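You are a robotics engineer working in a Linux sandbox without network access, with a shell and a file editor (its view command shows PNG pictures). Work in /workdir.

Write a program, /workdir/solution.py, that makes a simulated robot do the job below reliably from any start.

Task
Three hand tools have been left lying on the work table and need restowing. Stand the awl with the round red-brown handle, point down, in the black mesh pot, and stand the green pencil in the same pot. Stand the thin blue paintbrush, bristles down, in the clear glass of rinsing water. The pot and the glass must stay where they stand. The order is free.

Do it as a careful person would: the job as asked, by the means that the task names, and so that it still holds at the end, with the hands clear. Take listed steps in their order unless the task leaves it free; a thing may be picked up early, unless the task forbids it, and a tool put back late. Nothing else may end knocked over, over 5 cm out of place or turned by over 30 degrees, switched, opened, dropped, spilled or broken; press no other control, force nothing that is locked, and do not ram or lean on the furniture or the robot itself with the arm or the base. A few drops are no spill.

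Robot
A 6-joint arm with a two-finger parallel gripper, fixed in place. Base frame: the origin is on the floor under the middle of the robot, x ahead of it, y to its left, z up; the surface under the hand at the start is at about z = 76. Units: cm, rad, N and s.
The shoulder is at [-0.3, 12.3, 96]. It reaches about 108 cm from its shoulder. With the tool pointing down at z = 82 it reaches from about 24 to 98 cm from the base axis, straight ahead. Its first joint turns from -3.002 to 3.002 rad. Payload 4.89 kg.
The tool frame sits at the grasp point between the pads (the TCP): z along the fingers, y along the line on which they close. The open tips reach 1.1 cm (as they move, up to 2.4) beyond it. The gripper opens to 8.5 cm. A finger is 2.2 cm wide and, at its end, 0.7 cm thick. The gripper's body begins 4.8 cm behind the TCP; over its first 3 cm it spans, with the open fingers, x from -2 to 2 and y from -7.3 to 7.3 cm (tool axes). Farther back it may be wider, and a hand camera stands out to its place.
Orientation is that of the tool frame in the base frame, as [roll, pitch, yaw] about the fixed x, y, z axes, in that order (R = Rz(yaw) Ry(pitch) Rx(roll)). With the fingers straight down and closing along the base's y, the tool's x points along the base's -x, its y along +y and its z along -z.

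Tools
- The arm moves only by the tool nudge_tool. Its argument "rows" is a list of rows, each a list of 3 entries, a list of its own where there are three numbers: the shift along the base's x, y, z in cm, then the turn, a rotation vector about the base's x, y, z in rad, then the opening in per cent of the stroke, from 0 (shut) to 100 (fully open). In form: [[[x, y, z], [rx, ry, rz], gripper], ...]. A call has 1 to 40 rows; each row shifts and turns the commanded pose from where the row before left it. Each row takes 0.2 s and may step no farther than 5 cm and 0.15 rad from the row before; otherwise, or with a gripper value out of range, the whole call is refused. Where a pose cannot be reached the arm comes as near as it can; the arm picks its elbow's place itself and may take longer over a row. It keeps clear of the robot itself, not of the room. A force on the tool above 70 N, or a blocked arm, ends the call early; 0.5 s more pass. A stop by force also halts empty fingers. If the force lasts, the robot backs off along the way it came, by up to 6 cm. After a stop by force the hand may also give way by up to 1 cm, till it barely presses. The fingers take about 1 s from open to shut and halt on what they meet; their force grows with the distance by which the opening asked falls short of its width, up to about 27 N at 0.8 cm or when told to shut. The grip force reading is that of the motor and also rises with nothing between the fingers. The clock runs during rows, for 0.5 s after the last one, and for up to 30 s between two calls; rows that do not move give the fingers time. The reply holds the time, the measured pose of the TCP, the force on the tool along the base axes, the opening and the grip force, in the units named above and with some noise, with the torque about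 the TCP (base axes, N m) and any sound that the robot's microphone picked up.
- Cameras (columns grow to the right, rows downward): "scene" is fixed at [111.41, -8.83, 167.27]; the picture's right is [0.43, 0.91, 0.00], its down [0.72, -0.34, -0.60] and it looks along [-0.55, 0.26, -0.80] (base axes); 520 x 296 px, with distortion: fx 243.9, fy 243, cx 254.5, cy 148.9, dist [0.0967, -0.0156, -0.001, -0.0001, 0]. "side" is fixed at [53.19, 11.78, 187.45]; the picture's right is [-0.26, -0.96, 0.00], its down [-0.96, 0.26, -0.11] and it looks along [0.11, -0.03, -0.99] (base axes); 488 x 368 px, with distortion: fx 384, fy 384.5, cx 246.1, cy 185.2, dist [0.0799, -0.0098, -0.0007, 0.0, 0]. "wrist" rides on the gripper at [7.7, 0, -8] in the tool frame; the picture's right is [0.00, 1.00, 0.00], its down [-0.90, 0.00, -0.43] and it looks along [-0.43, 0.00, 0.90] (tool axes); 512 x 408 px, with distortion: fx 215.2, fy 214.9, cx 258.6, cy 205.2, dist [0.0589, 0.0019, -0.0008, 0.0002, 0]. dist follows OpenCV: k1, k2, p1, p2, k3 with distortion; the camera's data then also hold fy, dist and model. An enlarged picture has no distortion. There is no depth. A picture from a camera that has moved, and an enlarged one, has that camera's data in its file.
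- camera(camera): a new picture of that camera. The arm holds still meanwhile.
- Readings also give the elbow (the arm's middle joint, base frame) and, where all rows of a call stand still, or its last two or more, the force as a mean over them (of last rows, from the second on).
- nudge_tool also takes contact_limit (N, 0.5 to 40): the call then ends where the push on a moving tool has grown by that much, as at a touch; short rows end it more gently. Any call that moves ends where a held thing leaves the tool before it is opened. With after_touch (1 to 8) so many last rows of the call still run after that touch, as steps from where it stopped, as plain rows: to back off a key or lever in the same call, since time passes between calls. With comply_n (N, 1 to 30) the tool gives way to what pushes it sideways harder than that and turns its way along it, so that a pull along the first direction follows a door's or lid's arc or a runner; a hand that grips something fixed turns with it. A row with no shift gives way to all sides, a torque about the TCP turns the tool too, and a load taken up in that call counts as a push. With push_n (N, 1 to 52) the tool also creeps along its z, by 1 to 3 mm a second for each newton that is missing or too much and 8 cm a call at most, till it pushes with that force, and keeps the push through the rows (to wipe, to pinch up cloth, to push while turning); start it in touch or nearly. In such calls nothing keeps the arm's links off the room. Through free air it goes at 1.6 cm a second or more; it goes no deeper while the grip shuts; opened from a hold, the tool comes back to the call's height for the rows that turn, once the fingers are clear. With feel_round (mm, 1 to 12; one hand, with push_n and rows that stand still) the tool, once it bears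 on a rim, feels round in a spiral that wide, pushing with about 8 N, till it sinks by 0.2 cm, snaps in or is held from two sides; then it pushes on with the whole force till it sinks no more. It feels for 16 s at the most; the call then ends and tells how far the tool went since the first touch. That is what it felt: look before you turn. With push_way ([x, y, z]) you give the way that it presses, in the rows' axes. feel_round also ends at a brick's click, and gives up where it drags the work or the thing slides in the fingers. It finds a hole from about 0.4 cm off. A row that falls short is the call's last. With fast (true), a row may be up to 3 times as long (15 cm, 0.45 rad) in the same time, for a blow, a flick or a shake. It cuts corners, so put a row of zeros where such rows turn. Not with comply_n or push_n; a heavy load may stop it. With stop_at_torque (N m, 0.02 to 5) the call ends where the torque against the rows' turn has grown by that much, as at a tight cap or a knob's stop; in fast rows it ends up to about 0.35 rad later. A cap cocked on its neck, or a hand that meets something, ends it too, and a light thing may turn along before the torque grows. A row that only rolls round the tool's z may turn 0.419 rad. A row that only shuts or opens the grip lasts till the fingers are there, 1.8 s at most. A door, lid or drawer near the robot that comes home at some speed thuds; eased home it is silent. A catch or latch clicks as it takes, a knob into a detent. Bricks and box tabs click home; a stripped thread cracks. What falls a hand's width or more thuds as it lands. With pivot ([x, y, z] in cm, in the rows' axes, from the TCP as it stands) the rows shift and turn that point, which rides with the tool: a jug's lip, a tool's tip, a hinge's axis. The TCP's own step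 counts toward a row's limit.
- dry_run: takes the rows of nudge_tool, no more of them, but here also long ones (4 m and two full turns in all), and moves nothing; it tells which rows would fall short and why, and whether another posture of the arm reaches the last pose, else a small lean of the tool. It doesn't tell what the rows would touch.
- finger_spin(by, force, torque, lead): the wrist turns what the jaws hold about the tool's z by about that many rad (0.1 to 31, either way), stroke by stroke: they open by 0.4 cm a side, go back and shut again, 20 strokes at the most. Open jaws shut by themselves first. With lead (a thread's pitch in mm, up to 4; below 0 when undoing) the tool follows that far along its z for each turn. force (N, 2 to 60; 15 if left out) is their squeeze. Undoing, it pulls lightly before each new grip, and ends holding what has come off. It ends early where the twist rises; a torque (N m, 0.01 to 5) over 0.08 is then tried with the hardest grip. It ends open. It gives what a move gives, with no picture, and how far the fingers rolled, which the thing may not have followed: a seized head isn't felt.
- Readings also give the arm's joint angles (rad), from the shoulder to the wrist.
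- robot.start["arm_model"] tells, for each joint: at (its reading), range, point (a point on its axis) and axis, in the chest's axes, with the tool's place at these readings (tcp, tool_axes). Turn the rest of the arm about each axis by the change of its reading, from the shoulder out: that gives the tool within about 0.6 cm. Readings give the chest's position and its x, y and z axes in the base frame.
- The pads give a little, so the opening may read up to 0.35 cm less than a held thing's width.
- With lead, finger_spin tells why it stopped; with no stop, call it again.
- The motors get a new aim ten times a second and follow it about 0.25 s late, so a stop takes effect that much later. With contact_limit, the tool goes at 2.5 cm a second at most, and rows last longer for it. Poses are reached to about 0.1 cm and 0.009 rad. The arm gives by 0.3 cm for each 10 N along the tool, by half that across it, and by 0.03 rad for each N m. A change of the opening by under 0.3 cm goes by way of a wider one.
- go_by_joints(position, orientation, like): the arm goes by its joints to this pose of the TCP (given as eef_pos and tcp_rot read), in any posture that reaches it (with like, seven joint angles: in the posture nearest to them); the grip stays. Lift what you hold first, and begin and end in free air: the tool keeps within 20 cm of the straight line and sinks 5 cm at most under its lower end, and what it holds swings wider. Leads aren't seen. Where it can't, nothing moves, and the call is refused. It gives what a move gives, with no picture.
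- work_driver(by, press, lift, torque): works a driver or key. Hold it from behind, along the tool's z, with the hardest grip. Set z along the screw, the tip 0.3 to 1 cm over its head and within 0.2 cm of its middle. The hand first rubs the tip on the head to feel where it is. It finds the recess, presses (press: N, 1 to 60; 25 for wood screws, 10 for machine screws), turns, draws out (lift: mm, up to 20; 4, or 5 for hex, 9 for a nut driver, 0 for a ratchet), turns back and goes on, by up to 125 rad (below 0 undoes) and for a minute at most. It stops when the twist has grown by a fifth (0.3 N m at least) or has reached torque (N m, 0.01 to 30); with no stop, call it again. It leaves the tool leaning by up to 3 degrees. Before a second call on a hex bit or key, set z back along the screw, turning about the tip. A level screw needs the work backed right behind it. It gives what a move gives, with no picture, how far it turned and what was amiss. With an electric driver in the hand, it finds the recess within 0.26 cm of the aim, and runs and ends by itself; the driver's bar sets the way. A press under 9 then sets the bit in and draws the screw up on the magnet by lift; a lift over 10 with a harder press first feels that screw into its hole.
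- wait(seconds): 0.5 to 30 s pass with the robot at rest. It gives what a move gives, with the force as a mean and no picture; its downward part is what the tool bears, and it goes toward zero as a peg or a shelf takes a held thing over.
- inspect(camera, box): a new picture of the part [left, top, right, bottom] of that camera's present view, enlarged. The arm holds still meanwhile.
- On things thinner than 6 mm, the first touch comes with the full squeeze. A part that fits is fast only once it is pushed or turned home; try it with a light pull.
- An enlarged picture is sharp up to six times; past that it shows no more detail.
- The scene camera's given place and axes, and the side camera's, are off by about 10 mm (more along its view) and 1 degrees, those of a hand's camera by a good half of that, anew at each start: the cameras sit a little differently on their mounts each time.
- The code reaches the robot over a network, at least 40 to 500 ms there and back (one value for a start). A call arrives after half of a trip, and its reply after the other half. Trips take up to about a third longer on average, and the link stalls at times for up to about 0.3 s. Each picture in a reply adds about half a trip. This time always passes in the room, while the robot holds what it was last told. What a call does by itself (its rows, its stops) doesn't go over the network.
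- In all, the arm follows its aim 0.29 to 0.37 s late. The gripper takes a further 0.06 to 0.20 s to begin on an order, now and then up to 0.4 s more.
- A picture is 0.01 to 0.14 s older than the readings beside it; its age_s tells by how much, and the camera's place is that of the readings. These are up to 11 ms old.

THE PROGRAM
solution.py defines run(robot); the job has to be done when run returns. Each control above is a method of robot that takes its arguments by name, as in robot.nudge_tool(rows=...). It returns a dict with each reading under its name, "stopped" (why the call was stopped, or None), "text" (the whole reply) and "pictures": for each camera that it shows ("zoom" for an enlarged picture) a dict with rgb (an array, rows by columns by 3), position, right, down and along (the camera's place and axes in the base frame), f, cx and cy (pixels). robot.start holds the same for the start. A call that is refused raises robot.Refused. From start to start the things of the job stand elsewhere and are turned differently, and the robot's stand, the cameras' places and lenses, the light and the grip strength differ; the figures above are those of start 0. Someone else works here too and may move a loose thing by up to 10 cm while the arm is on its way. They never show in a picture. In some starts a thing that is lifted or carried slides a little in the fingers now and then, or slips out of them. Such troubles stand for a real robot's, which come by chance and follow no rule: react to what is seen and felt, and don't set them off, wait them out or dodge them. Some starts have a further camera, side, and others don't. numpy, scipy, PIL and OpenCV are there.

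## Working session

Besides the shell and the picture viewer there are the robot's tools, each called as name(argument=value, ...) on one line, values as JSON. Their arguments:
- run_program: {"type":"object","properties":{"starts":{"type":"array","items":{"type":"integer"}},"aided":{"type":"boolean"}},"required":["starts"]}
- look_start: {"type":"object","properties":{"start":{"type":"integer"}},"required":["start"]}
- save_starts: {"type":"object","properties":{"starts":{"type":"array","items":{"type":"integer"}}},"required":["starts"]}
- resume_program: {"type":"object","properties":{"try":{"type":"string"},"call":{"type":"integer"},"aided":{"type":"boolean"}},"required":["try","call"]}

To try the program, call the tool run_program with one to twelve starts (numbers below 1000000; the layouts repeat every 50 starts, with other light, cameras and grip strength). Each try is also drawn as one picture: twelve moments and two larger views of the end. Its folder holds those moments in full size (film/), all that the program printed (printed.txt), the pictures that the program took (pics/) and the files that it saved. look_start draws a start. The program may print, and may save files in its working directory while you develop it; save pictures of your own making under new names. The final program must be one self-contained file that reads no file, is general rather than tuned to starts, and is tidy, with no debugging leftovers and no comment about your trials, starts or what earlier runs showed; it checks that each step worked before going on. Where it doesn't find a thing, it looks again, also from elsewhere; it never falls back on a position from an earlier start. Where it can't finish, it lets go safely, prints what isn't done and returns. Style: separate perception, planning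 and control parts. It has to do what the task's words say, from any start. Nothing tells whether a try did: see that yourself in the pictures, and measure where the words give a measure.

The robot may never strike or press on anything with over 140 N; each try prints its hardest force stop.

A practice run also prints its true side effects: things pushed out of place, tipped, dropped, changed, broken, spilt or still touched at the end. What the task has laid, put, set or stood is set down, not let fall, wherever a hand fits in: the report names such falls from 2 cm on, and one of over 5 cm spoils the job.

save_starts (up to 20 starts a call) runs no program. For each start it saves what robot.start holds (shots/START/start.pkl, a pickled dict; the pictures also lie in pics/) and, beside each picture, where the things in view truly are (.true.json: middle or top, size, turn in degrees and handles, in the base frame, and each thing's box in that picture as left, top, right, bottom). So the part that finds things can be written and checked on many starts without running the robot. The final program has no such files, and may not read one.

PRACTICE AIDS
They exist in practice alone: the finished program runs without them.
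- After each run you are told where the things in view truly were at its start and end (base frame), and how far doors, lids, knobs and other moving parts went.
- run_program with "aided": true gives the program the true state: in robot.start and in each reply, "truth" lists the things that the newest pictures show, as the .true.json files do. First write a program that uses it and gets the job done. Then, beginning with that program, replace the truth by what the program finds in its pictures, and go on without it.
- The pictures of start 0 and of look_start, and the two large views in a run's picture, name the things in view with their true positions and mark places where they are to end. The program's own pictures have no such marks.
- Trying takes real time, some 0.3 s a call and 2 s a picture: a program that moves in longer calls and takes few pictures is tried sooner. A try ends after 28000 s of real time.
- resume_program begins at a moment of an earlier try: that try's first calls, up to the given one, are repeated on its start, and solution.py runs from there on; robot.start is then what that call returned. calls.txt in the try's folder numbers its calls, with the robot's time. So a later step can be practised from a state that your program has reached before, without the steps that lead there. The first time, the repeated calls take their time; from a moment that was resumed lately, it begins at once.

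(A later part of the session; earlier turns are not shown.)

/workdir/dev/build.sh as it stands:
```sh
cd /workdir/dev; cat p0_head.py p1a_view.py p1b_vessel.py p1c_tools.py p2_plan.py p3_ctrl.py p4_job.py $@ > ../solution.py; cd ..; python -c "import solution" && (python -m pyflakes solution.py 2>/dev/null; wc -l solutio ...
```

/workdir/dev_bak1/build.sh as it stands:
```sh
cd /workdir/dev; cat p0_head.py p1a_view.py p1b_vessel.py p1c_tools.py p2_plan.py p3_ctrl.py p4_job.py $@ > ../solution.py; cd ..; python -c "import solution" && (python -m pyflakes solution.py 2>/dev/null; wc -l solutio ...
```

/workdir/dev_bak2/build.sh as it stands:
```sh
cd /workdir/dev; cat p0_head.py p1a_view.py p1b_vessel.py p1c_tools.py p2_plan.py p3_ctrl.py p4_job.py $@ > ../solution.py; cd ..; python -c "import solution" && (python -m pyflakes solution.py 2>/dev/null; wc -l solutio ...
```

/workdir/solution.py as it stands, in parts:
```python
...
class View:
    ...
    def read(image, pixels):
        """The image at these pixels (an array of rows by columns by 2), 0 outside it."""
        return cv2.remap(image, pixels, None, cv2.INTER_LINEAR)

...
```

```bash
cd /workdir; grep -n "12.5 and all\|np.clip(rival" dev/p1b_vessel.py; sh dev/build.sh; awk 'length>120{print FILENAME":"FNR": "length}' solution.py; python - <<'E'
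import ast,re,collections
src=open('/workdir/solution.py').read(); tree=ast.parse(src)
names=collections.Counter(re.findall(r'[A-Za-z_]\w*',src))
defs=[]
for n in ast.walk(tree):
    if isinstance(n,(ast.FunctionDef,ast.ClassDef)): defs.append(n.name)
    elif isinstance(n,(ast.Import,ast.ImportFrom)): defs+=[(a.asname or a.name) for a in n.names]
    elif isinstance(n,ast.AnnAssign): defs.append(n.target.id)
    elif isinstance(n,ast.Name) and isinstance(n.ctx,ast.Store): defs.append(n.id)
    elif isinstance(n,ast.Attribute) and isinstance(n.ctx,ast.Store): defs.append(n.attr)
print('used once:',sorted({d for d in defs if names[d]<2}))
for f in ast.walk(tree):
    if isinstance(f,ast.FunctionDef):
        st={n.id for n in ast.walk(f) if isinstance(n,ast.Name) and isinstance(n.ctx,ast.Store)}|{a.arg for a in f.args.args}
        ld={n.id for n in ast.walk(f) if isinstance(n,ast.Name) and isinstance(n.ctx,ast.Load)}
        if st-ld-{'_','self'}: print(f.name,st-ld-{'_','self'})
print([w for w in ('truth','open(','pickle','import os','import time') if w in src])
E
sed -n '/# ---- finding things/,/# ---- standing up/p' dev/p4_job.py | sed -n '60,215p'
```

```text
62:        if distance(foot, last) < 12.5 and all(distance(foot, other) > 7 for other in others):
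79:    return score > np.clip(rival - 0.08, 0.25, 0.38) and distance(middle - kind.rim * UP, last) < 1.0
1682 solution.py
used once: []
[]
        while self.leads[kind] and kind not in self.world.lying:
            lead = self.leads[kind].pop(0)
            self.note_lying(find_lying(self.look_round(lead, 38), kind, Patch.about(lead, 28, 0.15), self.world.table))
        if kind not in self.world.lying:
            self.doubted.update(self.world.vessels)
            raise Setback(f"the {kind.name} was not found")

    def identify_vessel(self, middle):
        """Look closely at what may be a rim, and tell mesh from glass."""
        views = self.look_round(middle - 3 * UP, 30)
        score, middle = find_rims(views, Patch.about(middle, 8, 0.1), middle[2], 0.3)[0]
        close_view = self.eyes.enlarge(views[-1], middle - 3 * UP, 7)
        foot = level(middle) + self.world.table * UP
        vessel = POT if mesh_texture(close_view, foot) > MESH_TEXTURE else GLASS
        if rim_is_real(score, close_view, middle) and vessel not in self.world.vessels:
            self.world.vessels[vessel] = foot
            self.take_stock(views, vessel, likeliest_rim(views, self.world, vessel)[1])

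    def check_vessel(self, vessel):
        """See where the vessel is and what stands in it; what is missed is looked for once more, from elsewhere."""
        found = False
        for _ in range(2 if vessel in self.world.vessels else 0):
            views = self.look_round(self.world.vessels[vessel] + 9 * UP, 33, 3)
            score, foot = likeliest_rim(views, self.world, vessel)
            if rim_is_real(score, self.eyes.enlarge(views[-1], foot + 6 * UP, 7), foot + vessel.rim * UP):
                found = True
                if self.take_stock(views, vessel, foot):
                    break
            self.planner.shunned += [view.hand for view in views]
        self.doubted.discard(vessel)
        if not found:
            self.world.vessels.pop(vessel, None)
            self.askew.clear()
            self.done = {kind for kind in self.done if kind.vessel is not vessel}

    def take_stock(self, views, vessel, foot):
        """Note the vessel's place and the tools at it; tells whether all of them are as they should be."""
        shift, self.world.vessels[vessel] = foot - self.world.vessels[vessel], foot
        for kind, rod in self.world.standing.items():
            if vessel_gap(rod.spheres(), vessel, foot - shift) < 1.5:
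                self.world.standing[kind] = rod.shifted(shift)
        elsewhere = {kind for kind in (*self.done, *self.world.lying) if kind.vessel is not vessel}
        return all([self.account_for(kind, views, vessel) for kind in TOOLS
                    if kind not in elsewhere and not self.holds(kind)])

    def account_for(self, kind, views, vessel):
        """Note whether the tool stands in the vessel, leans on it or lies by it; False asks for a second look."""
        foot, seen_lying = self.world.vessels[vessel], kind in self.world.lying
        askew = None if seen_lying else find_askew(views, kind, foot)
        leans = askew is not None and self.planner.leans(askew.rod)
        if kind.vessel is vessel:
            seen = find_standing(views, kind, foot)
            if (seen.is_plain if seen_lying else seen.is_fair) and not (leans and refutes(askew, seen, len(views))):
                self.note_standing(seen.rod, self.done)
                return True
        if leans:
            self.note_standing(askew.rod, self.askew)
            self.homes.setdefault(kind, lying_rod(kind, self.world.table, foot, 0))
            return False
        last = self.world.standing.get(kind)
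        missed = last is not None and vessel_gap(last.spheres(), vessel, foot) < 1.5
        if askew is not None:
            self.leads[kind] = [level(askew.rod.middle) + self.world.table * UP]
            self.world.standing.pop(kind, None)
        elif missed and kind in self.done | self.askew:
            self.leads[kind] = [foot]
        if missed or askew is not None:
            self.done.discard(kind)
            self.askew.discard(kind)
        return not missed

    def note_standing(self, rod, group):
        """Note a tool at a vessel as done or as askew."""
        self.done.discard(rod.kind)
        self.askew.discard(rod.kind)
        group.add(rod.kind)
        self.world.standing[rod.kind] = rod
        self.world.lying.pop(rod.kind, None)

    def watch_vessels(self, view, vessels):
        """Make sure that those of the vessels that are in view stand where they stood."""
        for vessel in vessels:
            if vessel in self.world.vessels and rim_in_view(view, self.world, vessel) > 0.6:
                if not vessel_in_place(view, self.world, vessel):
                    self.doubted.add(vessel)
                    self.planner.shunned.append(view.hand)
                    raise Setback(f"the {vessel.name} is not seen where it stood")

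    # ---- picking up

    def lose_sight_of(self, kind, why):
        self.leads[kind] = [self.world.lying.pop(kind).middle]
        raise Setback(f"the {kind.name} {why}")

    def hover_over(self, kind):
        """Go over the tool till a look from there bears out the planned grasp."""
        grasp = self.planner.grasp(self.world.lying[kind], self.hand.joints)
        for _ in range(4):
            if abs(self.hand.width - grasp.opening) > 0.3:
                self.hand.set_width(grasp.opening)
            self.travel(grasp.hover)
            view, near = self.eyes.look(), Patch.about(self.world.lying[kind].middle, 22, 0.15)
            if not self.note_lying(find_lying([view], kind, near, self.world.table, 2)):
                self.planner.shunned.append(grasp.hover)
                self.lose_sight_of(kind, "is not where it lay")
            self.watch_vessels(view, (POT, GLASS))
            last, grasp = grasp, self.planner.grasp(self.world.lying[kind], self.hand.joints)
            if grasp.hover.is_near(last.hover, 2.0, 0.12) and grasp.opening == last.opening:
                self.require_reach([grasp.hover, grasp.pose], grasp.pose)
                self.hand.go([grasp.hover])
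                return grasp
        raise Setback(f"the looks at the {kind.name} do not agree")

    def reach_down(self, kind, grasp):
        """Lower the open fingers round the tool; for a thin one, feel for the table."""
        blocked = self.hand.feel([grasp.pose.shifted(1.2 * UP)])
        if not blocked:
            touched = self.hand.feel([grasp.pose.shifted(-0.6 * kind.is_thin * UP)], step=0.25)
            blocked = touched and self.hand.pose.pos[2] > grasp.pose.pos[2] + 0.55
            if touched:
                self.hand.go([self.hand.pose.shifted(0.08 * UP)])
        if blocked:
            self.planner.shunned.append(grasp.pose)
            self.doubted.update(self.world.vessels)
            raise Setback(f"the hand met something on its way down to the {kind.name}")

    def pick_up(self, kind):
        grasp = self.hover_over(kind)
        self.world.standing.pop(kind, None)
        width = 2 * kind.radius(kind.grips[0])
        try:
            slot = self.planner.slot(grasp.held, width, self.planner.arm.joints(grasp.hover))
        except Setback:
            self.planner.shunned.append(grasp.pose)
            raise
        self.reach_down(kind, grasp)
        planned = self.world.lying[kind]
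        if planned.axis @ grasp.pose.rot[:, 0] > 0:
            planned = planned.reversed()
        seen = fit_lying([self.eyes.look()], planned, 0.06)
        between = seen.rod.moved(self.hand.pose.inverse())
        held = pinched(between)
        aside = abs(between.at((np.array([0, 0, 1.8]) - between.tip) @ between.axis)[1])
        if not seen.is_fair or aside > (grasp.opening - width) / 2 or distance(held.tip, grasp.held.tip) > 1.2:
            self.planner.shunned.append(grasp.pose)
            self.lose_sight_of(kind, "is not between the fingers")
        self.hand.set_width(0)
        if not self.grips(kind):
            self.hand.set_width(grasp.opening)
            self.planner.shunned.append(grasp.pose)
            self.lose_sight_of(kind, "was missed")
        del self.world.lying[kind]
        self.held, self.slot = held, slot
        way = self.planner.lift(replace(grasp, pose=self.hand.pose, held=held), self.hand.width)
        self.hand.go(way if self.hand.can_follow(way) else [grasp.hover], step=3.0)
```

```bash
cd /workdir && sh dev/build.sh && wc -l solution.py && python -c "import ast;ast.parse(open('solution.py').read())" && grep -n "truth\|open(" solution.py | head
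```

```text
1682 solution.py
1682 solution.py
```

run_program(starts=[20,21,22,23,24,25,26,27,28,29], aided=false)

```text
start 20: the program ran to its end; ended at 511 s after 276 calls; force stops 0; side effects: none; picture: runs/020_start20/film.png
truly, at the start (base frame, cm): awl middle [90.9, 31.6, 77.1], turned -60.0 degrees; tool pot middle [43.5, 16.8, 80.9], turned -146.0 degrees; art brush middle [76.1, 2.4, 76.5], turned -135.0 degrees; rinsing glass middle [89.2, -25.3, 80.6], turned -90.0 degrees; pencil middle [61.2, 2.2, 76.4], turned 140.0 degrees
truly, at the end (base frame, cm): awl middle [43.9, 17.6, 83.4], turned -116.0 degrees; tool pot middle [43.5, 16.8, 80.9], turned -147.0 degrees; art brush middle [92.2, -22.9, 86.1], turned -140.0 degrees; rinsing glass middle [89.2, -25.3, 80.6], turned -90.0 degrees; pencil middle [42.8, 18.5, 83.6], turned -104.0 degrees
Setback: the pencil is not between the fingers
Setback: the pencil was not found
Setback: the awl is not where it lay
Setback: the awl was not found
Done: the pencil in the mesh pot
Done: the paintbrush in the glass
Done: the awl in the mesh pot

start 21: the program ran to its end; ended at 321 s after 171 calls; force stops 0; side effects: none; picture: runs/020_start21/film.png
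truly, at the start (base frame, cm): awl middle [90.9, 31.6, 77.1], turned -60.0 degrees; tool pot middle [49.1, 29.4, 80.9], turned 68.0 degrees; art brush middle [78.9, 11.3, 76.5], turned 150.0 degrees; rinsing glass middle [77.6, -2.6, 80.6], turned 66.0 degrees; pencil middle [62.5, 4.0, 76.4], turned -25.0 degrees
truly, at the end (base frame, cm): awl middle [50.2, 29.3, 83.4], turned 147.0 degrees; tool pot middle [49.1, 29.4, 80.9], turned 69.0 degrees; art brush middle [76.5, 1.0, 86.2], turned -75.0 degrees; rinsing glass middle [77.6, -2.6, 80.6], turned 66.0 degrees; pencil middle [47.7, 30.2, 83.5], turned -46.0 degrees
Done: the pencil in the mesh pot
Done: the paintbrush in the glass
Done: the awl in the mesh pot

start 22: the program ran to its end; ended at 386 s after 191 calls; force stops 0; side effects: none; picture: runs/020_start22/film.png
truly, at the start (base frame, cm): awl middle [87.3, 35.1, 77.1], turned -60.0 degrees; tool pot middle [42.8, 44.9, 80.9], turned 134.0 degrees; art brush middle [60.2, -1.8, 76.5], turned 145.0 degrees; rinsing glass middle [88.2, -8.7, 80.6], turned 109.0 degrees; pencil middle [57.9, 15.6, 76.4], turned 157.0 degrees; curved needle middle [77.6, 21.2, 76.3], turned 129.0 degrees
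truly, at the end (base frame, cm): awl middle [42.1, 45.8, 83.4], turned -35.0 degrees; tool pot middle [42.8, 44.9, 80.9], turned 135.0 degrees; art brush middle [89.1, -5.1, 86.1], turned -104.0 degrees; rinsing glass middle [88.2, -8.7, 80.6], turned 109.0 degrees; pencil middle [41.0, 44.8, 83.6], turned -26.0 degrees; red thread tail middle [83.4, 23.9, 76.3]; red thread middle [82.6, 26.0, 76.3]
Setback: the pencil is not between the fingers
Done: the pencil in the mesh pot
Done: the paintbrush in the glass
Done: the awl in the mesh pot

start 23: the program ran to its end; ended at 361 s after 201 calls; force stops 0; side effects: none; picture: runs/020_start23/film.png
truly, at the start (base frame, cm): awl middle [94.4, 28.0, 77.1], turned -60.0 degrees; tool pot middle [47.4, 40.9, 80.9], turned 31.0 degrees; art brush middle [59.9, 6.4, 76.5], turned 146.0 degrees; rinsing glass middle [80.8, -20.1, 80.6], turned -13.0 degrees; pencil middle [88.8, 3.3, 76.4], turned -41.0 degrees
truly, at the end (base frame, cm): awl middle [46.8, 41.5, 83.4], turned -12.0 degrees; tool pot middle [47.7, 40.9, 80.9], turned 31.0 degrees; art brush middle [83.3, -17.4, 86.1], turned -137.0 degrees; rinsing glass middle [80.8, -20.1, 80.6], turned -13.0 degrees; pencil middle [46.1, 40.3, 83.5], turned -1.0 degrees
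Setback: a move did not arrive (stopped in row 12: the held thing left the tool; the commanded pose is now the measured one)
The paintbrush has left the fingers
Done: the pencil in the mesh pot
Done: the paintbrush in the glass
Done: the awl in the mesh pot

start 24: the program ran to its end; ended at 324 s after 173 calls; force stops 0; side effects: none; picture: runs/020_start24/film.png
truly, at the start (base frame, cm): awl middle [87.3, 28.1, 77.1], turned -60.0 degrees; tool pot middle [40.4, 20.9, 80.9], turned 64.0 degrees; art brush middle [64.0, 10.1, 76.5], turned -26.0 degrees; rinsing glass middle [68.9, -10.6, 80.6], turned 65.0 degrees; pencil middle [54.2, 0.9, 76.4], turned 119.0 degrees
truly, at the end (base frame, cm): awl middle [41.0, 21.7, 83.4], turned -95.0 degrees; tool pot middle [40.4, 20.8, 80.9], turned 64.0 degrees; art brush middle [70.5, -7.2, 86.1], turned -116.0 degrees; rinsing glass middle [68.9, -10.7, 80.6], turned 65.0 degrees; pencil middle [39.2, 22.4, 83.8], turned 88.0 degrees
Done: the pencil in the mesh pot
Done: the paintbrush in the glass
Done: the awl in the mesh pot

start 25: the program ran to its end; ended at 318 s after 172 calls; force stops 0; side effects: none; picture: runs/020_start25/film.png
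truly, at the start (base frame, cm): awl middle [87.3, 28.1, 77.1], turned -60.0 degrees; tool pot middle [44.7, 28.5, 80.9], turned 174.0 degrees; art brush middle [66.6, 5.5, 76.5], turned -120.0 degrees; rinsing glass middle [74.3, -12.6, 80.6], turned -11.0 degrees; pencil middle [47.4, 6.3, 76.4], turned 97.0 degrees
truly, at the end (base frame, cm): awl middle [43.8, 28.7, 83.4], turned -31.0 degrees; tool pot middle [44.8, 28.5, 80.9], turned 173.0 degrees; art brush middle [75.3, -9.0, 86.1], turned -106.0 degrees; rinsing glass middle [74.3, -12.6, 80.6], turned -11.0 degrees; pencil middle [46.3, 27.4, 83.6], turned -178.0 degrees; red thread tail middle [83.4, 16.8, 76.3]; red thread middle [82.6, 19.0, 76.3]; yellow thread middle [79.2, 22.2, 76.3]; yellow thread tail middle [82.3, 22.0, 76.2]
Done: the pencil in the mesh pot
Done: the paintbrush in the glass
Done: the awl in the mesh pot

start 26: the program ran to its end; ended at 310 s after 171 calls; force stops 0; side effects: none; picture: runs/020_start26/film.png
truly, at the start (base frame, cm): awl middle [87.3, 28.0, 77.1], turned -60.0 degrees; tool pot middle [46.7, 13.0, 80.9], turned 162.0 degrees; art brush middle [74.7, 0.5, 76.5], turned 162.0 degrees; rinsing glass middle [90.0, -25.7, 80.6], turned -24.0 degrees; pencil middle [60.0, 0.5, 76.4], turned 114.0 degrees
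truly, at the end (base frame, cm): awl middle [47.0, 13.8, 83.3], turned -109.0 degrees; tool pot middle [46.6, 12.9, 80.9], turned 161.0 degrees; art brush middle [90.3, -22.0, 86.1], turned -95.0 degrees; rinsing glass middle [90.0, -25.7, 80.6], turned -24.0 degrees; pencil middle [45.8, 14.6, 83.6], turned -98.0 degrees
Done: the pencil in the mesh pot
Done: the paintbrush in the glass
Done: the awl in the mesh pot

start 27: the program ran to its end; ended at 475 s after 228 calls; force stops 0; side effects: none; picture: runs/020_start27/film.png
truly, at the start (base frame, cm): awl middle [83.8, 31.6, 77.1], turned -60.0 degrees; tool pot middle [32.7, 22.6, 80.9], turned -52.0 degrees; art brush middle [64.0, 20.0, 76.5], turned 129.0 degrees; rinsing glass middle [59.8, -6.0, 80.6], turned 21.0 degrees; pencil middle [58.7, 11.6, 76.4], turned 141.0 degrees
truly, at the end (base frame, cm): awl middle [33.1, 23.7, 83.4], turned -98.0 degrees; tool pot middle [32.8, 22.7, 80.9], turned -52.0 degrees; art brush middle [62.3, -3.1, 86.0], turned -134.0 degrees; rinsing glass middle [59.8, -6.0, 80.6], turned 21.0 degrees; pencil middle [31.6, 24.2, 83.6], turned -87.0 degrees
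Setback: the pencil is not between the fingers
Setback: the paintbrush is no longer held
The paintbrush has left the fingers
Setback: the looks at the paintbrush do not agree
Done: the pencil in the mesh pot
Done: the paintbrush in the glass
Done: the awl in the mesh pot

start 28: the program ran to its end; ended at 293 s after 165 calls; force stops 0; side effects: none; picture: runs/020_start28/film.png
truly, at the start (base frame, cm): awl middle [90.9, 31.6, 77.1], turned -60.0 degrees; tool pot middle [55.6, 28.2, 80.9], turned -3.0 degrees; art brush middle [77.6, 2.7, 76.5], turned -125.0 degrees; rinsing glass middle [99.4, -10.7, 80.6], turned -132.0 degrees; pencil middle [54.8, 4.9, 76.4], turned 151.0 degrees
truly, at the end (base frame, cm): awl middle [55.5, 29.3, 83.4], turned -114.0 degrees; tool pot middle [55.6, 28.2, 80.9], turned -3.0 degrees; art brush middle [100.4, -7.1, 86.1], turned -105.0 degrees; rinsing glass middle [99.4, -10.7, 80.6], turned -132.0 degrees; pencil middle [57.3, 29.0, 83.6], turned -120.0 degrees; red thread tail middle [86.9, 20.3, 76.3]; red thread middle [86.2, 22.5, 76.3]; stitched sample middle [113.7, 15.1, 76.5], turned -118.0 degrees; yellow thread tail middle [85.9, 25.5, 76.2]; yellow thread middle [82.8, 25.7, 76.3]
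Setback: a move did not arrive (stopped in row 12: the held thing left the tool; the commanded pose is now the measured one)
The pencil has left the fingers
Done: the pencil in the mesh pot
Done: the paintbrush in the glass
Done: the awl in the mesh pot

start 29: the program ran to its end; ended at 347 s after 172 calls; force stops 0; side effects: none; picture: runs/020_start29/film.png
truly, at the start (base frame, cm): awl middle [87.3, 35.1, 77.1], turned -60.0 degrees; tool pot middle [43.3, 44.8, 80.9], turned -3.0 degrees; art brush middle [67.0, 15.7, 76.5], turned -33.0 degrees; rinsing glass middle [88.0, 0.0, 80.6], turned -70.0 degrees; pencil middle [75.0, 15.9, 76.4], turned -44.0 degrees
truly, at the end (base frame, cm): awl middle [43.1, 46.0, 83.4], turned -44.0 degrees; tool pot middle [43.3, 44.9, 80.9], turned -4.0 degrees; art brush middle [88.2, 3.7, 86.1], turned -91.0 degrees; rinsing glass middle [88.0, 0.0, 80.6], turned -70.0 degrees; pencil middle [41.5, 44.7, 83.6], turned -23.0 degrees; curved needle middle [77.6, 21.2, 76.3], turned 129.0 degrees; red thread tail middle [83.4, 23.9, 76.3]; curved needle middle [83.4, 24.4, 76.3], turned 51.0 degrees; red thread middle [82.6, 26.0, 76.3]; yellow thread middle [79.2, 29.3, 76.3]; yellow thread tail middle [82.3, 29.1, 76.2]
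Done: the pencil in the mesh pot
Done: the paintbrush in the glass
Done: the awl in the mesh pot
```

```bash
cd /workdir; ls runs/020_start20 runs/020_start20/film; for s in 20 21 22 23 24 25 26 27 28 29; do echo "== $s"; cat runs/020_start$s/printed.txt; done
```

```text
runs/020_start20:
calls.txt
film
film.png
pics
printed.txt
solution.py

runs/020_start20/film:
00_0s.png
01_23s.png
02_74s.png
03_94s.png
04_121s.png
05_159s.png
06_195s.png
07_249s.png
08_294s.png
09_351s.png
10_442s.png
11_511s.png
== 20
Setback: the pencil is not between the fingers
Setback: the pencil was not found
Setback: the awl is not where it lay
Setback: the awl was not found
Done: the pencil in the mesh pot
Done: the paintbrush in the glass
Done: the awl in the mesh pot
== 21
Done: the pencil in the mesh pot
Done: the paintbrush in the glass
Done: the awl in the mesh pot
== 22
Setback: the pencil is not between the fingers
Done: the pencil in the mesh pot
Done: the paintbrush in the glass
Done: the awl in the mesh pot
== 23
Setback: a move did not arrive (stopped in row 12: the held thing left the tool; the commanded pose is now the measured one)
The paintbrush has left the fingers
Done: the pencil in the mesh pot
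Done: the paintbrush in the glass
Done: the awl in the mesh pot
== 24
Done: the pencil in the mesh pot
Done: the paintbrush in the glass
Done: the awl in the mesh pot
== 25
Done: the pencil in the mesh pot
Done: the paintbrush in the glass
Done: the awl in the mesh pot
== 26
Done: the pencil in the mesh pot
Done: the paintbrush in the glass
Done: the awl in the mesh pot
== 27
Setback: the pencil is not between the fingers
Setback: the paintbrush is no longer held
The paintbrush has left the fingers
Setback: the looks at the paintbrush do not agree
Done: the pencil in the mesh pot
Done: the paintbrush in the glass
Done: the awl in the mesh pot
== 28
Setback: a move did not arrive (stopped in row 12: the held thing left the tool; the commanded pose is now the measured one)
The pencil has left the fingers
Done: the pencil in the mesh pot
Done: the paintbrush in the glass
Done: the awl in the mesh pot
== 29
Done: the pencil in the mesh pot
Done: the paintbrush in the glass
Done: the awl in the mesh pot
```

View /workdir/runs/020_start20/film.png

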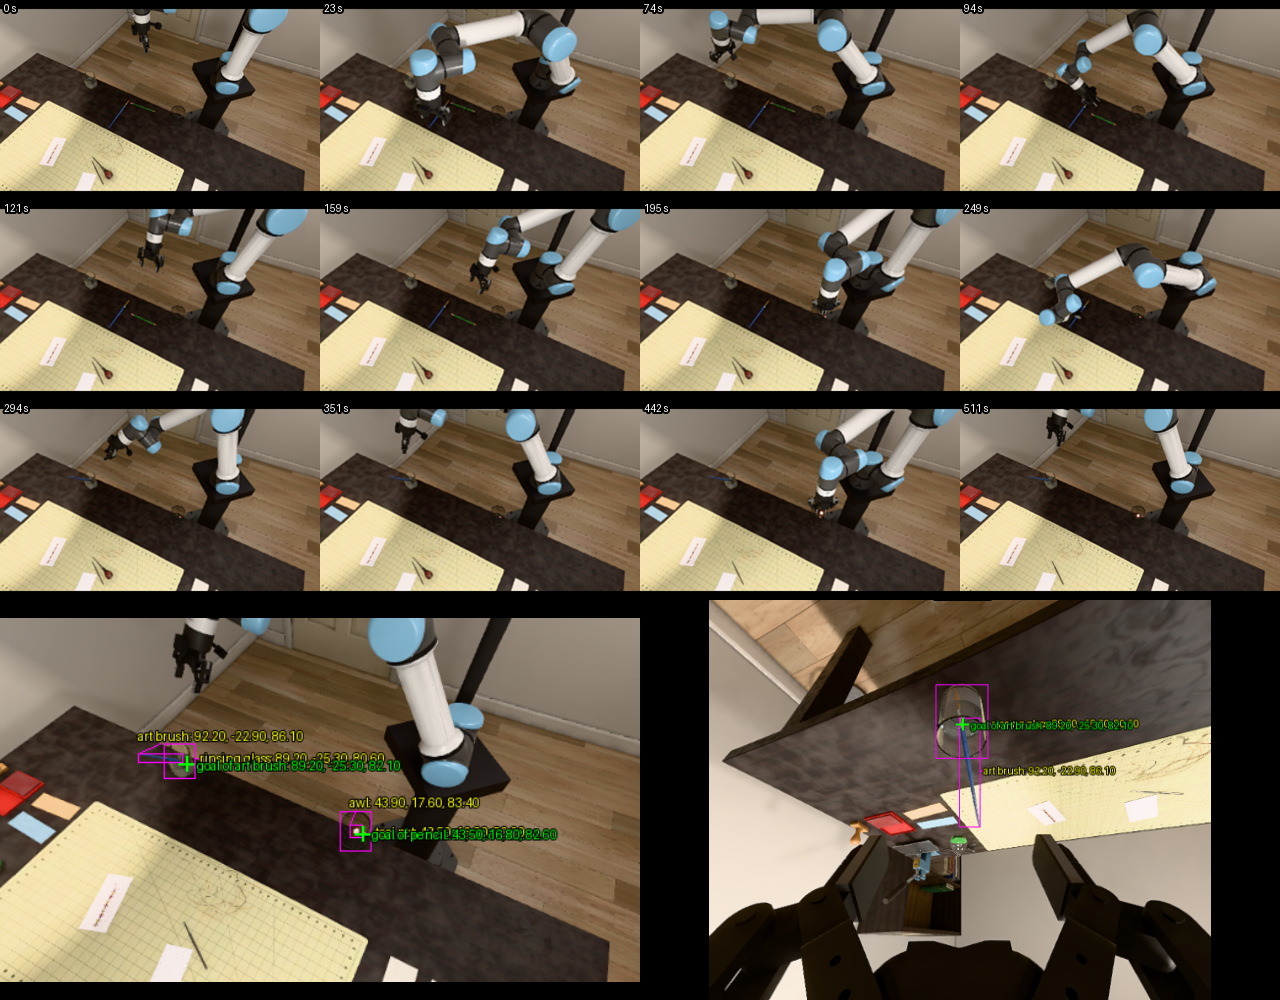

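```bash
cd /workdir; ls runs/020_start21/pics | tail -16; cat dev/showi.py; tail -30 runs/020_start21/calls.txt | cut -c1-140
```

```text
181_wrist.json
181_wrist.png
185_wrist.json
185_wrist.png
188_wrist.json
188_wrist.png
189_zoom.json
189_zoom.png
192_wrist.json
192_wrist.png
196_wrist.json
196_wrist.png
199_wrist.json
199_wrist.png
200_zoom.json
200_zoom.png
import sys,pickle,cv2,numpy as np
# usage: showi.py out ncol scale run:i,j ...
out=sys.argv[1]; n=int(sys.argv[2]); sc=float(sys.argv[3]); ims=[]
for a in sys.argv[4:]:
    run,tags=a.split(':'); L=pickle.load(open(f'/workdir/runs/{run}/log.pkl','rb'))
    for i in map(int,tags.split(',')):
        tag,r,st=L[i]
        p=list(r['pictures'].values())[0]; im=cv2.resize(np.ascontiguousarray(p['rgb'][:,:,::-1]),None,fx=sc,fy=sc,interpolation=cv2.INTER_AREA)
        cv2.putText(im,f'{run[4:]} {i} '+tag.split()[-1],(5,14),0,0.45,(0,255,255),1); ims.append(im)
H=max(i.shape[0] for i in ims);W=max(i.shape[1] for i in ims)
ims=[np.pad(i,((0,H-i.shape[0]),(0,W-i.shape[1]),(0,0))) for i in ims]
while len(ims)%n: ims.append(ims[0]*0)
cv2.imwrite(out,np.vstack([np.hstack(ims[i:i+n]) for i in range(0,len(ims),n)]))
142 267.0 s dry_run
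143 271.1 s nudge_tool
144 271.2 s camera
145 271.6 s dry_run
146 274.7 s nudge_tool
147 274.8 s camera
148 275.2 s dry_run
149 280.5 s nudge_tool
150 280.7 s camera
151 281.2 s inspect
152 291.1 s dry_run
153 294.3 s nudge_tool
154 294.4 s camera
155 294.7 s dry_run
156 297.8 s nudge_tool
157 297.9 s camera
158 298.3 s dry_run
159 301.0 s nudge_tool
160 301.1 s camera
161 301.5 s inspect
162 309.5 s dry_run
163 312.4 s nudge_tool
164 312.5 s camera
165 312.8 s dry_run
166 316.8 s nudge_tool
167 316.9 s camera
168 317.2 s dry_run
169 320.3 s nudge_tool
170 320.4 s camera
171 320.8 s inspect
```

```bash
cd /workdir; cat > dev/ends.py <<'E'
import sys,glob,cv2,numpy as np
out=sys.argv[1]; ims=[]
for run in sys.argv[2:]:
    z=sorted(glob.glob(f'runs/{run}/pics/*_zoom.png'))[-2:]
    w=sorted(glob.glob(f'runs/{run}/pics/*_wrist.png'))
    for f in z:
        im=cv2.imread(f); s=300/max(im.shape[:2]); im=cv2.resize(im,None,fx=s,fy=s,interpolation=cv2.INTER_AREA)
        im=(255*(im/255.)**0.7).astype(np.uint8)
        im=np.pad(im,((0,300-im.shape[0]),(0,300-im.shape[1]),(0,0)))
        cv2.putText(im,run[4:],(5,14),0,0.5,(0,255,255),1); ims.append(im)
n=4
while len(ims)%n: ims.append(ims[0]*0)
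cv2.imwrite(out,np.vstack([np.hstack(ims[i:i+n]) for i in range(0,len(ims),n)]))
E
python dev/ends.py dev/m1.png 020_start2{0,1,2,3,4,5,6,7,8,9}
```

```text
(no output)
```

View /workdir/dev/m1.png

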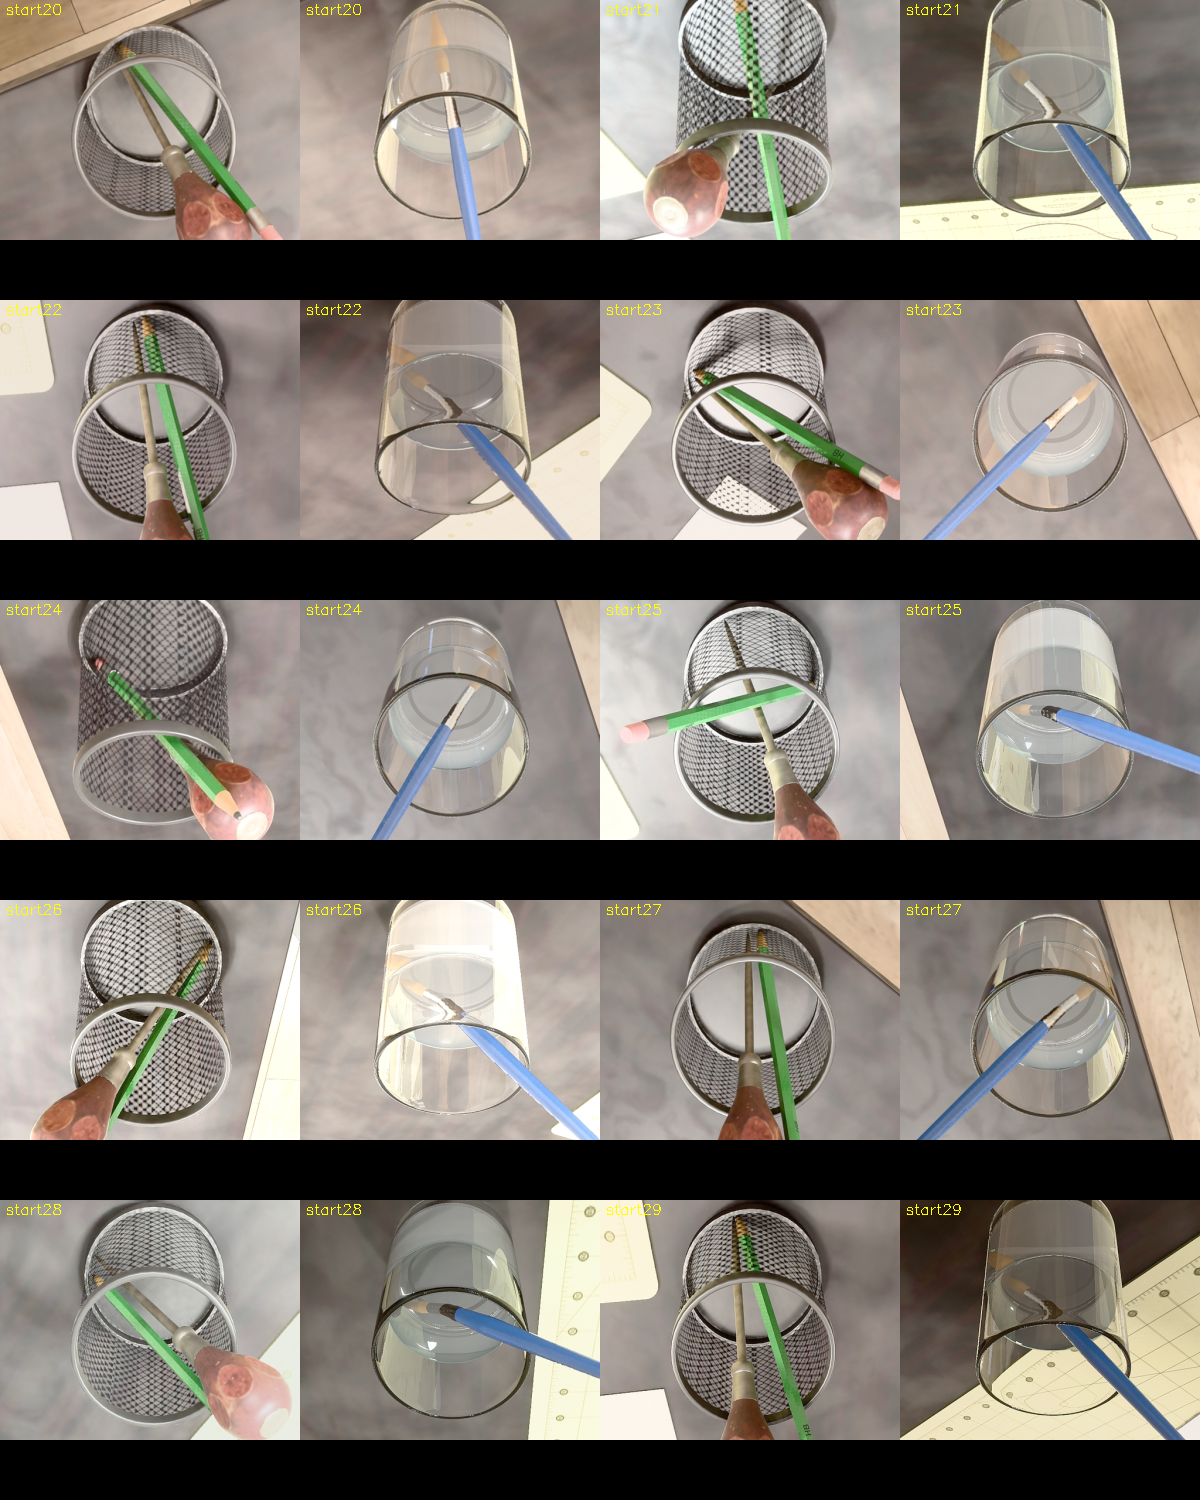

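```bash
cd /workdir; grep -n "not between the fingers" -B45 -A12 solution.py | sed -n 1,110p; for s in 20 22 27; do echo "== $s"; sed -n 28,62p runs/020_start$s/calls.txt | tr '\n' ';' | cut -c1-1200; echo; ls runs/020_start$s/pics/*.png | xargs -n1 basename | head -30 | tr '\n' ' '; echo; done
```

```text
1529-            self.travel(grasp.hover)
1530-            view, near = self.eyes.look(), Patch.about(self.world.lying[kind].middle, 22, 0.15)
1531-            if not self.note_lying(find_lying([view], kind, near, self.world.table, 2)):
1532-                self.planner.shunned.append(grasp.hover)
1533-                self.lose_sight_of(kind, "is not where it lay")
1534-            self.watch_vessels(view, (POT, GLASS))
1535-            last, grasp = grasp, self.planner.grasp(self.world.lying[kind], self.hand.joints)
1536-            if grasp.hover.is_near(last.hover, 2.0, 0.12) and grasp.opening == last.opening:
1537-                self.require_reach([grasp.hover, grasp.pose], grasp.pose)
1538-                self.hand.go([grasp.hover])
1539-                return grasp
1540-        raise Setback(f"the looks at the {kind.name} do not agree")
1541-
1542-    def reach_down(self, kind, grasp):
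1543-        """Lower the open fingers round the tool; for a thin one, feel for the table."""
1544-        blocked = self.hand.feel([grasp.pose.shifted(1.2 * UP)])
1545-        if not blocked:
1546-            touched = self.hand.feel([grasp.pose.shifted(-0.6 * kind.is_thin * UP)], step=0.25)
1547-            blocked = touched and self.hand.pose.pos[2] > grasp.pose.pos[2] + 0.55
1548-            if touched:
1549-                self.hand.go([self.hand.pose.shifted(0.08 * UP)])
1550-        if blocked:
1551-            self.planner.shunned.append(grasp.pose)
1552-            self.doubted.update(self.world.vessels)
1553-            raise Setback(f"the hand met something on its way down to the {kind.name}")
1554-
1555-    def pick_up(self, kind):
1556-        grasp = self.hover_over(kind)
1557-        self.world.standing.pop(kind, None)
1558-        width = 2 * kind.radius(kind.grips[0])
1559-        try:
1560-            slot = self.planner.slot(grasp.held, width, self.planner.arm.joints(grasp.hover))
1561-        except Setback:
1562-            self.planner.shunned.append(grasp.pose)
1563-            raise
1564-        self.reach_down(kind, grasp)
1565-        planned = self.world.lying[kind]
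1566-        if planned.axis @ grasp.pose.rot[:, 0] > 0:
1567-            planned = planned.reversed()
1568-        seen = fit_lying([self.eyes.look()], planned, 0.06)
1569-        between = seen.rod.moved(self.hand.pose.inverse())
1570-        held = pinched(between)
1571-        aside = abs(between.at((np.array([0, 0, 1.8]) - between.tip) @ between.axis)[1])
1572-        if not seen.is_fair or aside > (grasp.opening - width) / 2 or distance(held.tip, grasp.held.tip) > 1.2:
1573-            self.planner.shunned.append(grasp.pose)
1574:            self.lose_sight_of(kind, "is not between the fingers")
1575-        self.hand.set_width(0)
1576-        if not self.grips(kind):
1577-            self.hand.set_width(grasp.opening)
1578-            self.planner.shunned.append(grasp.pose)
1579-            self.lose_sight_of(kind, "was missed")
1580-        del self.world.lying[kind]
1581-        self.held, self.slot = held, slot
1582-        way = self.planner.lift(replace(grasp, pose=self.hand.pose, held=held), self.hand.width)
1583-        self.hand.go(way if self.hand.can_follow(way) else [grasp.hover], step=3.0)
1584-
1585-    def rescue(self, kind):
1586-        """Take a tool off the vessel on which it has come to lean, and lay it on the table."""
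== 20
28 63.6 s dry_run;29 66.9 s nudge_tool;30 67.0 s camera;31 67.2 s inspect;32 68.8 s dry_run;33 73.9 s nudge_tool;34 74.0 s camera;35 74.2 s dry_run;36 78.1 s nudge_tool;37 78.2 s camera;38 78.4 s inspect;39 82.2 s nudge_tool;40 82.3 s dry_run;41 85.6 s nudge_tool;42 85.7 s camera;43 86.6 s dry_run;44 87.5 s nudge_tool;45 93.9 s nudge_tool;46 96.2 s nudge_tool;47 97.1 s nudge_tool;48 97.2 s camera;49 98.9 s wait;50 105.2 s nudge_tool;51 106.9 s nudge_tool;52 107.1 s dry_run;53 113.6 s nudge_tool;54 113.7 s camera;55 113.9 s dry_run;56 117.4 s nudge_tool;57 117.4 s camera;58 120.9 s wait;59 121.0 s dry_run;60 123.5 s nudge_tool;61 123.5 s camera;62 123.8 s dry_run;

000_scene.png 000_side.png 000_wrist.png 003_wrist.png 007_wrist.png 010_wrist.png 014_wrist.png 017_wrist.png 021_wrist.png 024_wrist.png 028_wrist.png 032_wrist.png 036_wrist.png 037_zoom.png 041_wrist.png 044_wrist.png 045_zoom.png 050_wrist.png 058_wrist.png 066_wrist.png 069_wrist.png 074_wrist.png 078_wrist.png 081_wrist.png 082_zoom.png 086_wrist.png 090_wrist.png 093_wrist.png 094_zoom.png 098_wrist.png 
== 22
28 69.2 s dry_run;29 72.9 s nudge_tool;30 73.2 s camera;31 73.7 s inspect;32 75.6 s dry_run;33 81.1 s nudge_tool;34 81.4 s camera;35 81.8 s dry_run;36 86.0 s nudge_tool;37 86.2 s camera;38 86.7 s inspect;39 90.9 s nudge_tool;40 91.2 s dry_run;41 94.5 s nudge_tool;42 94.8 s camera;43 95.9 s dry_run;44 97.0 s nudge_tool;45 102.5 s nudge_tool;46 104.8 s nudge_tool;47 106.0 s nudge_tool;48 106.2 s camera;49 108.2 s wait;50 114.7 s nudge_tool;51 116.9 s nudge_tool;52 117.2 s dry_run;53 123.1 s nudge_tool;54 123.3 s camera;55 123.8 s dry_run;56 127.4 s nudge_tool;57 127.7 s camera;58 131.3 s nudge_tool;59 131.6 s dry_run;60 135.1 s nudge_tool;61 135.3 s camera;62 136.4 s dry_run;

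000_scene.png 000_side.png 000_wrist.png 003_wrist.png 007_wrist.png 010_wrist.png 014_wrist.png 017_wrist.png 021_wrist.png 024_wrist.png 028_wrist.png 032_wrist.png 036_wrist.png 037_zoom.png 041_wrist.png 044_wrist.png 046_zoom.png 051_wrist.png 058_wrist.png 067_wrist.png 070_wrist.png 075_wrist.png 082_wrist.png 091_wrist.png 096_wrist.png 108_wrist.png 111_wrist.png 115_wrist.png 116_zoom.png 121_wrist.png 
== 27
28 66.8 s dry_run;29 70.5 s nudge_tool;30 70.7 s camera;31 71.0 s inspect;32 72.2 s dry_run;33 76.1 s nudge_tool;34 76.2 s camera;35 76.6 s dry_run;36 85.5 s nudge_tool;37 89.1 s nudge_tool;38 89.3 s camera;39 89.7 s inspect;40 94.4 s nudge_tool;41 94.6 s dry_run;42 101.6 s nudge_tool;43 101.8 s camera;44 102.7 s dry_run;45 103.8 s nudge_tool;46 110.2 s nudge_tool;47 112.5 s nudge_tool;48 113.6 s nudge_tool;49 113.7 s camera;50 115.6 s wait;51 122.0 s nudge_tool;52 123.9 s nudge_tool;53 124.2 s dry_run;54 128.6 s nudge_tool;55 128.8 s camera;56 129.1 s dry_run;57 133.2 s nudge_tool;58 133.3 s camera;59 137.0 s nudge_tool;60 137.2 s dry_run;61 139.9 s nudge_tool;62 140.0 s camera;

000_scene.png 000_side.png 000_wrist.png 003_wrist.png 007_wrist.png 010_wrist.png 014_wrist.png 017_wrist.png 021_wrist.png 024_wrist.png 028_wrist.png 032_wrist.png 036_wrist.png 037_zoom.png 041_wrist.png 046_wrist.png 047_zoom.png 053_wrist.png 060_wrist.png 068_wrist.png 071_wrist.png 076_wrist.png 083_wrist.png 090_wrist.png 095_wrist.png 107_wrist.png 110_wrist.png 114_wrist.png 115_zoom.png 120_wrist.png xargs: basename: terminated by signal 13
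xargs: basename: terminated by signal 13
xargs: basename: terminated by signal 13
```

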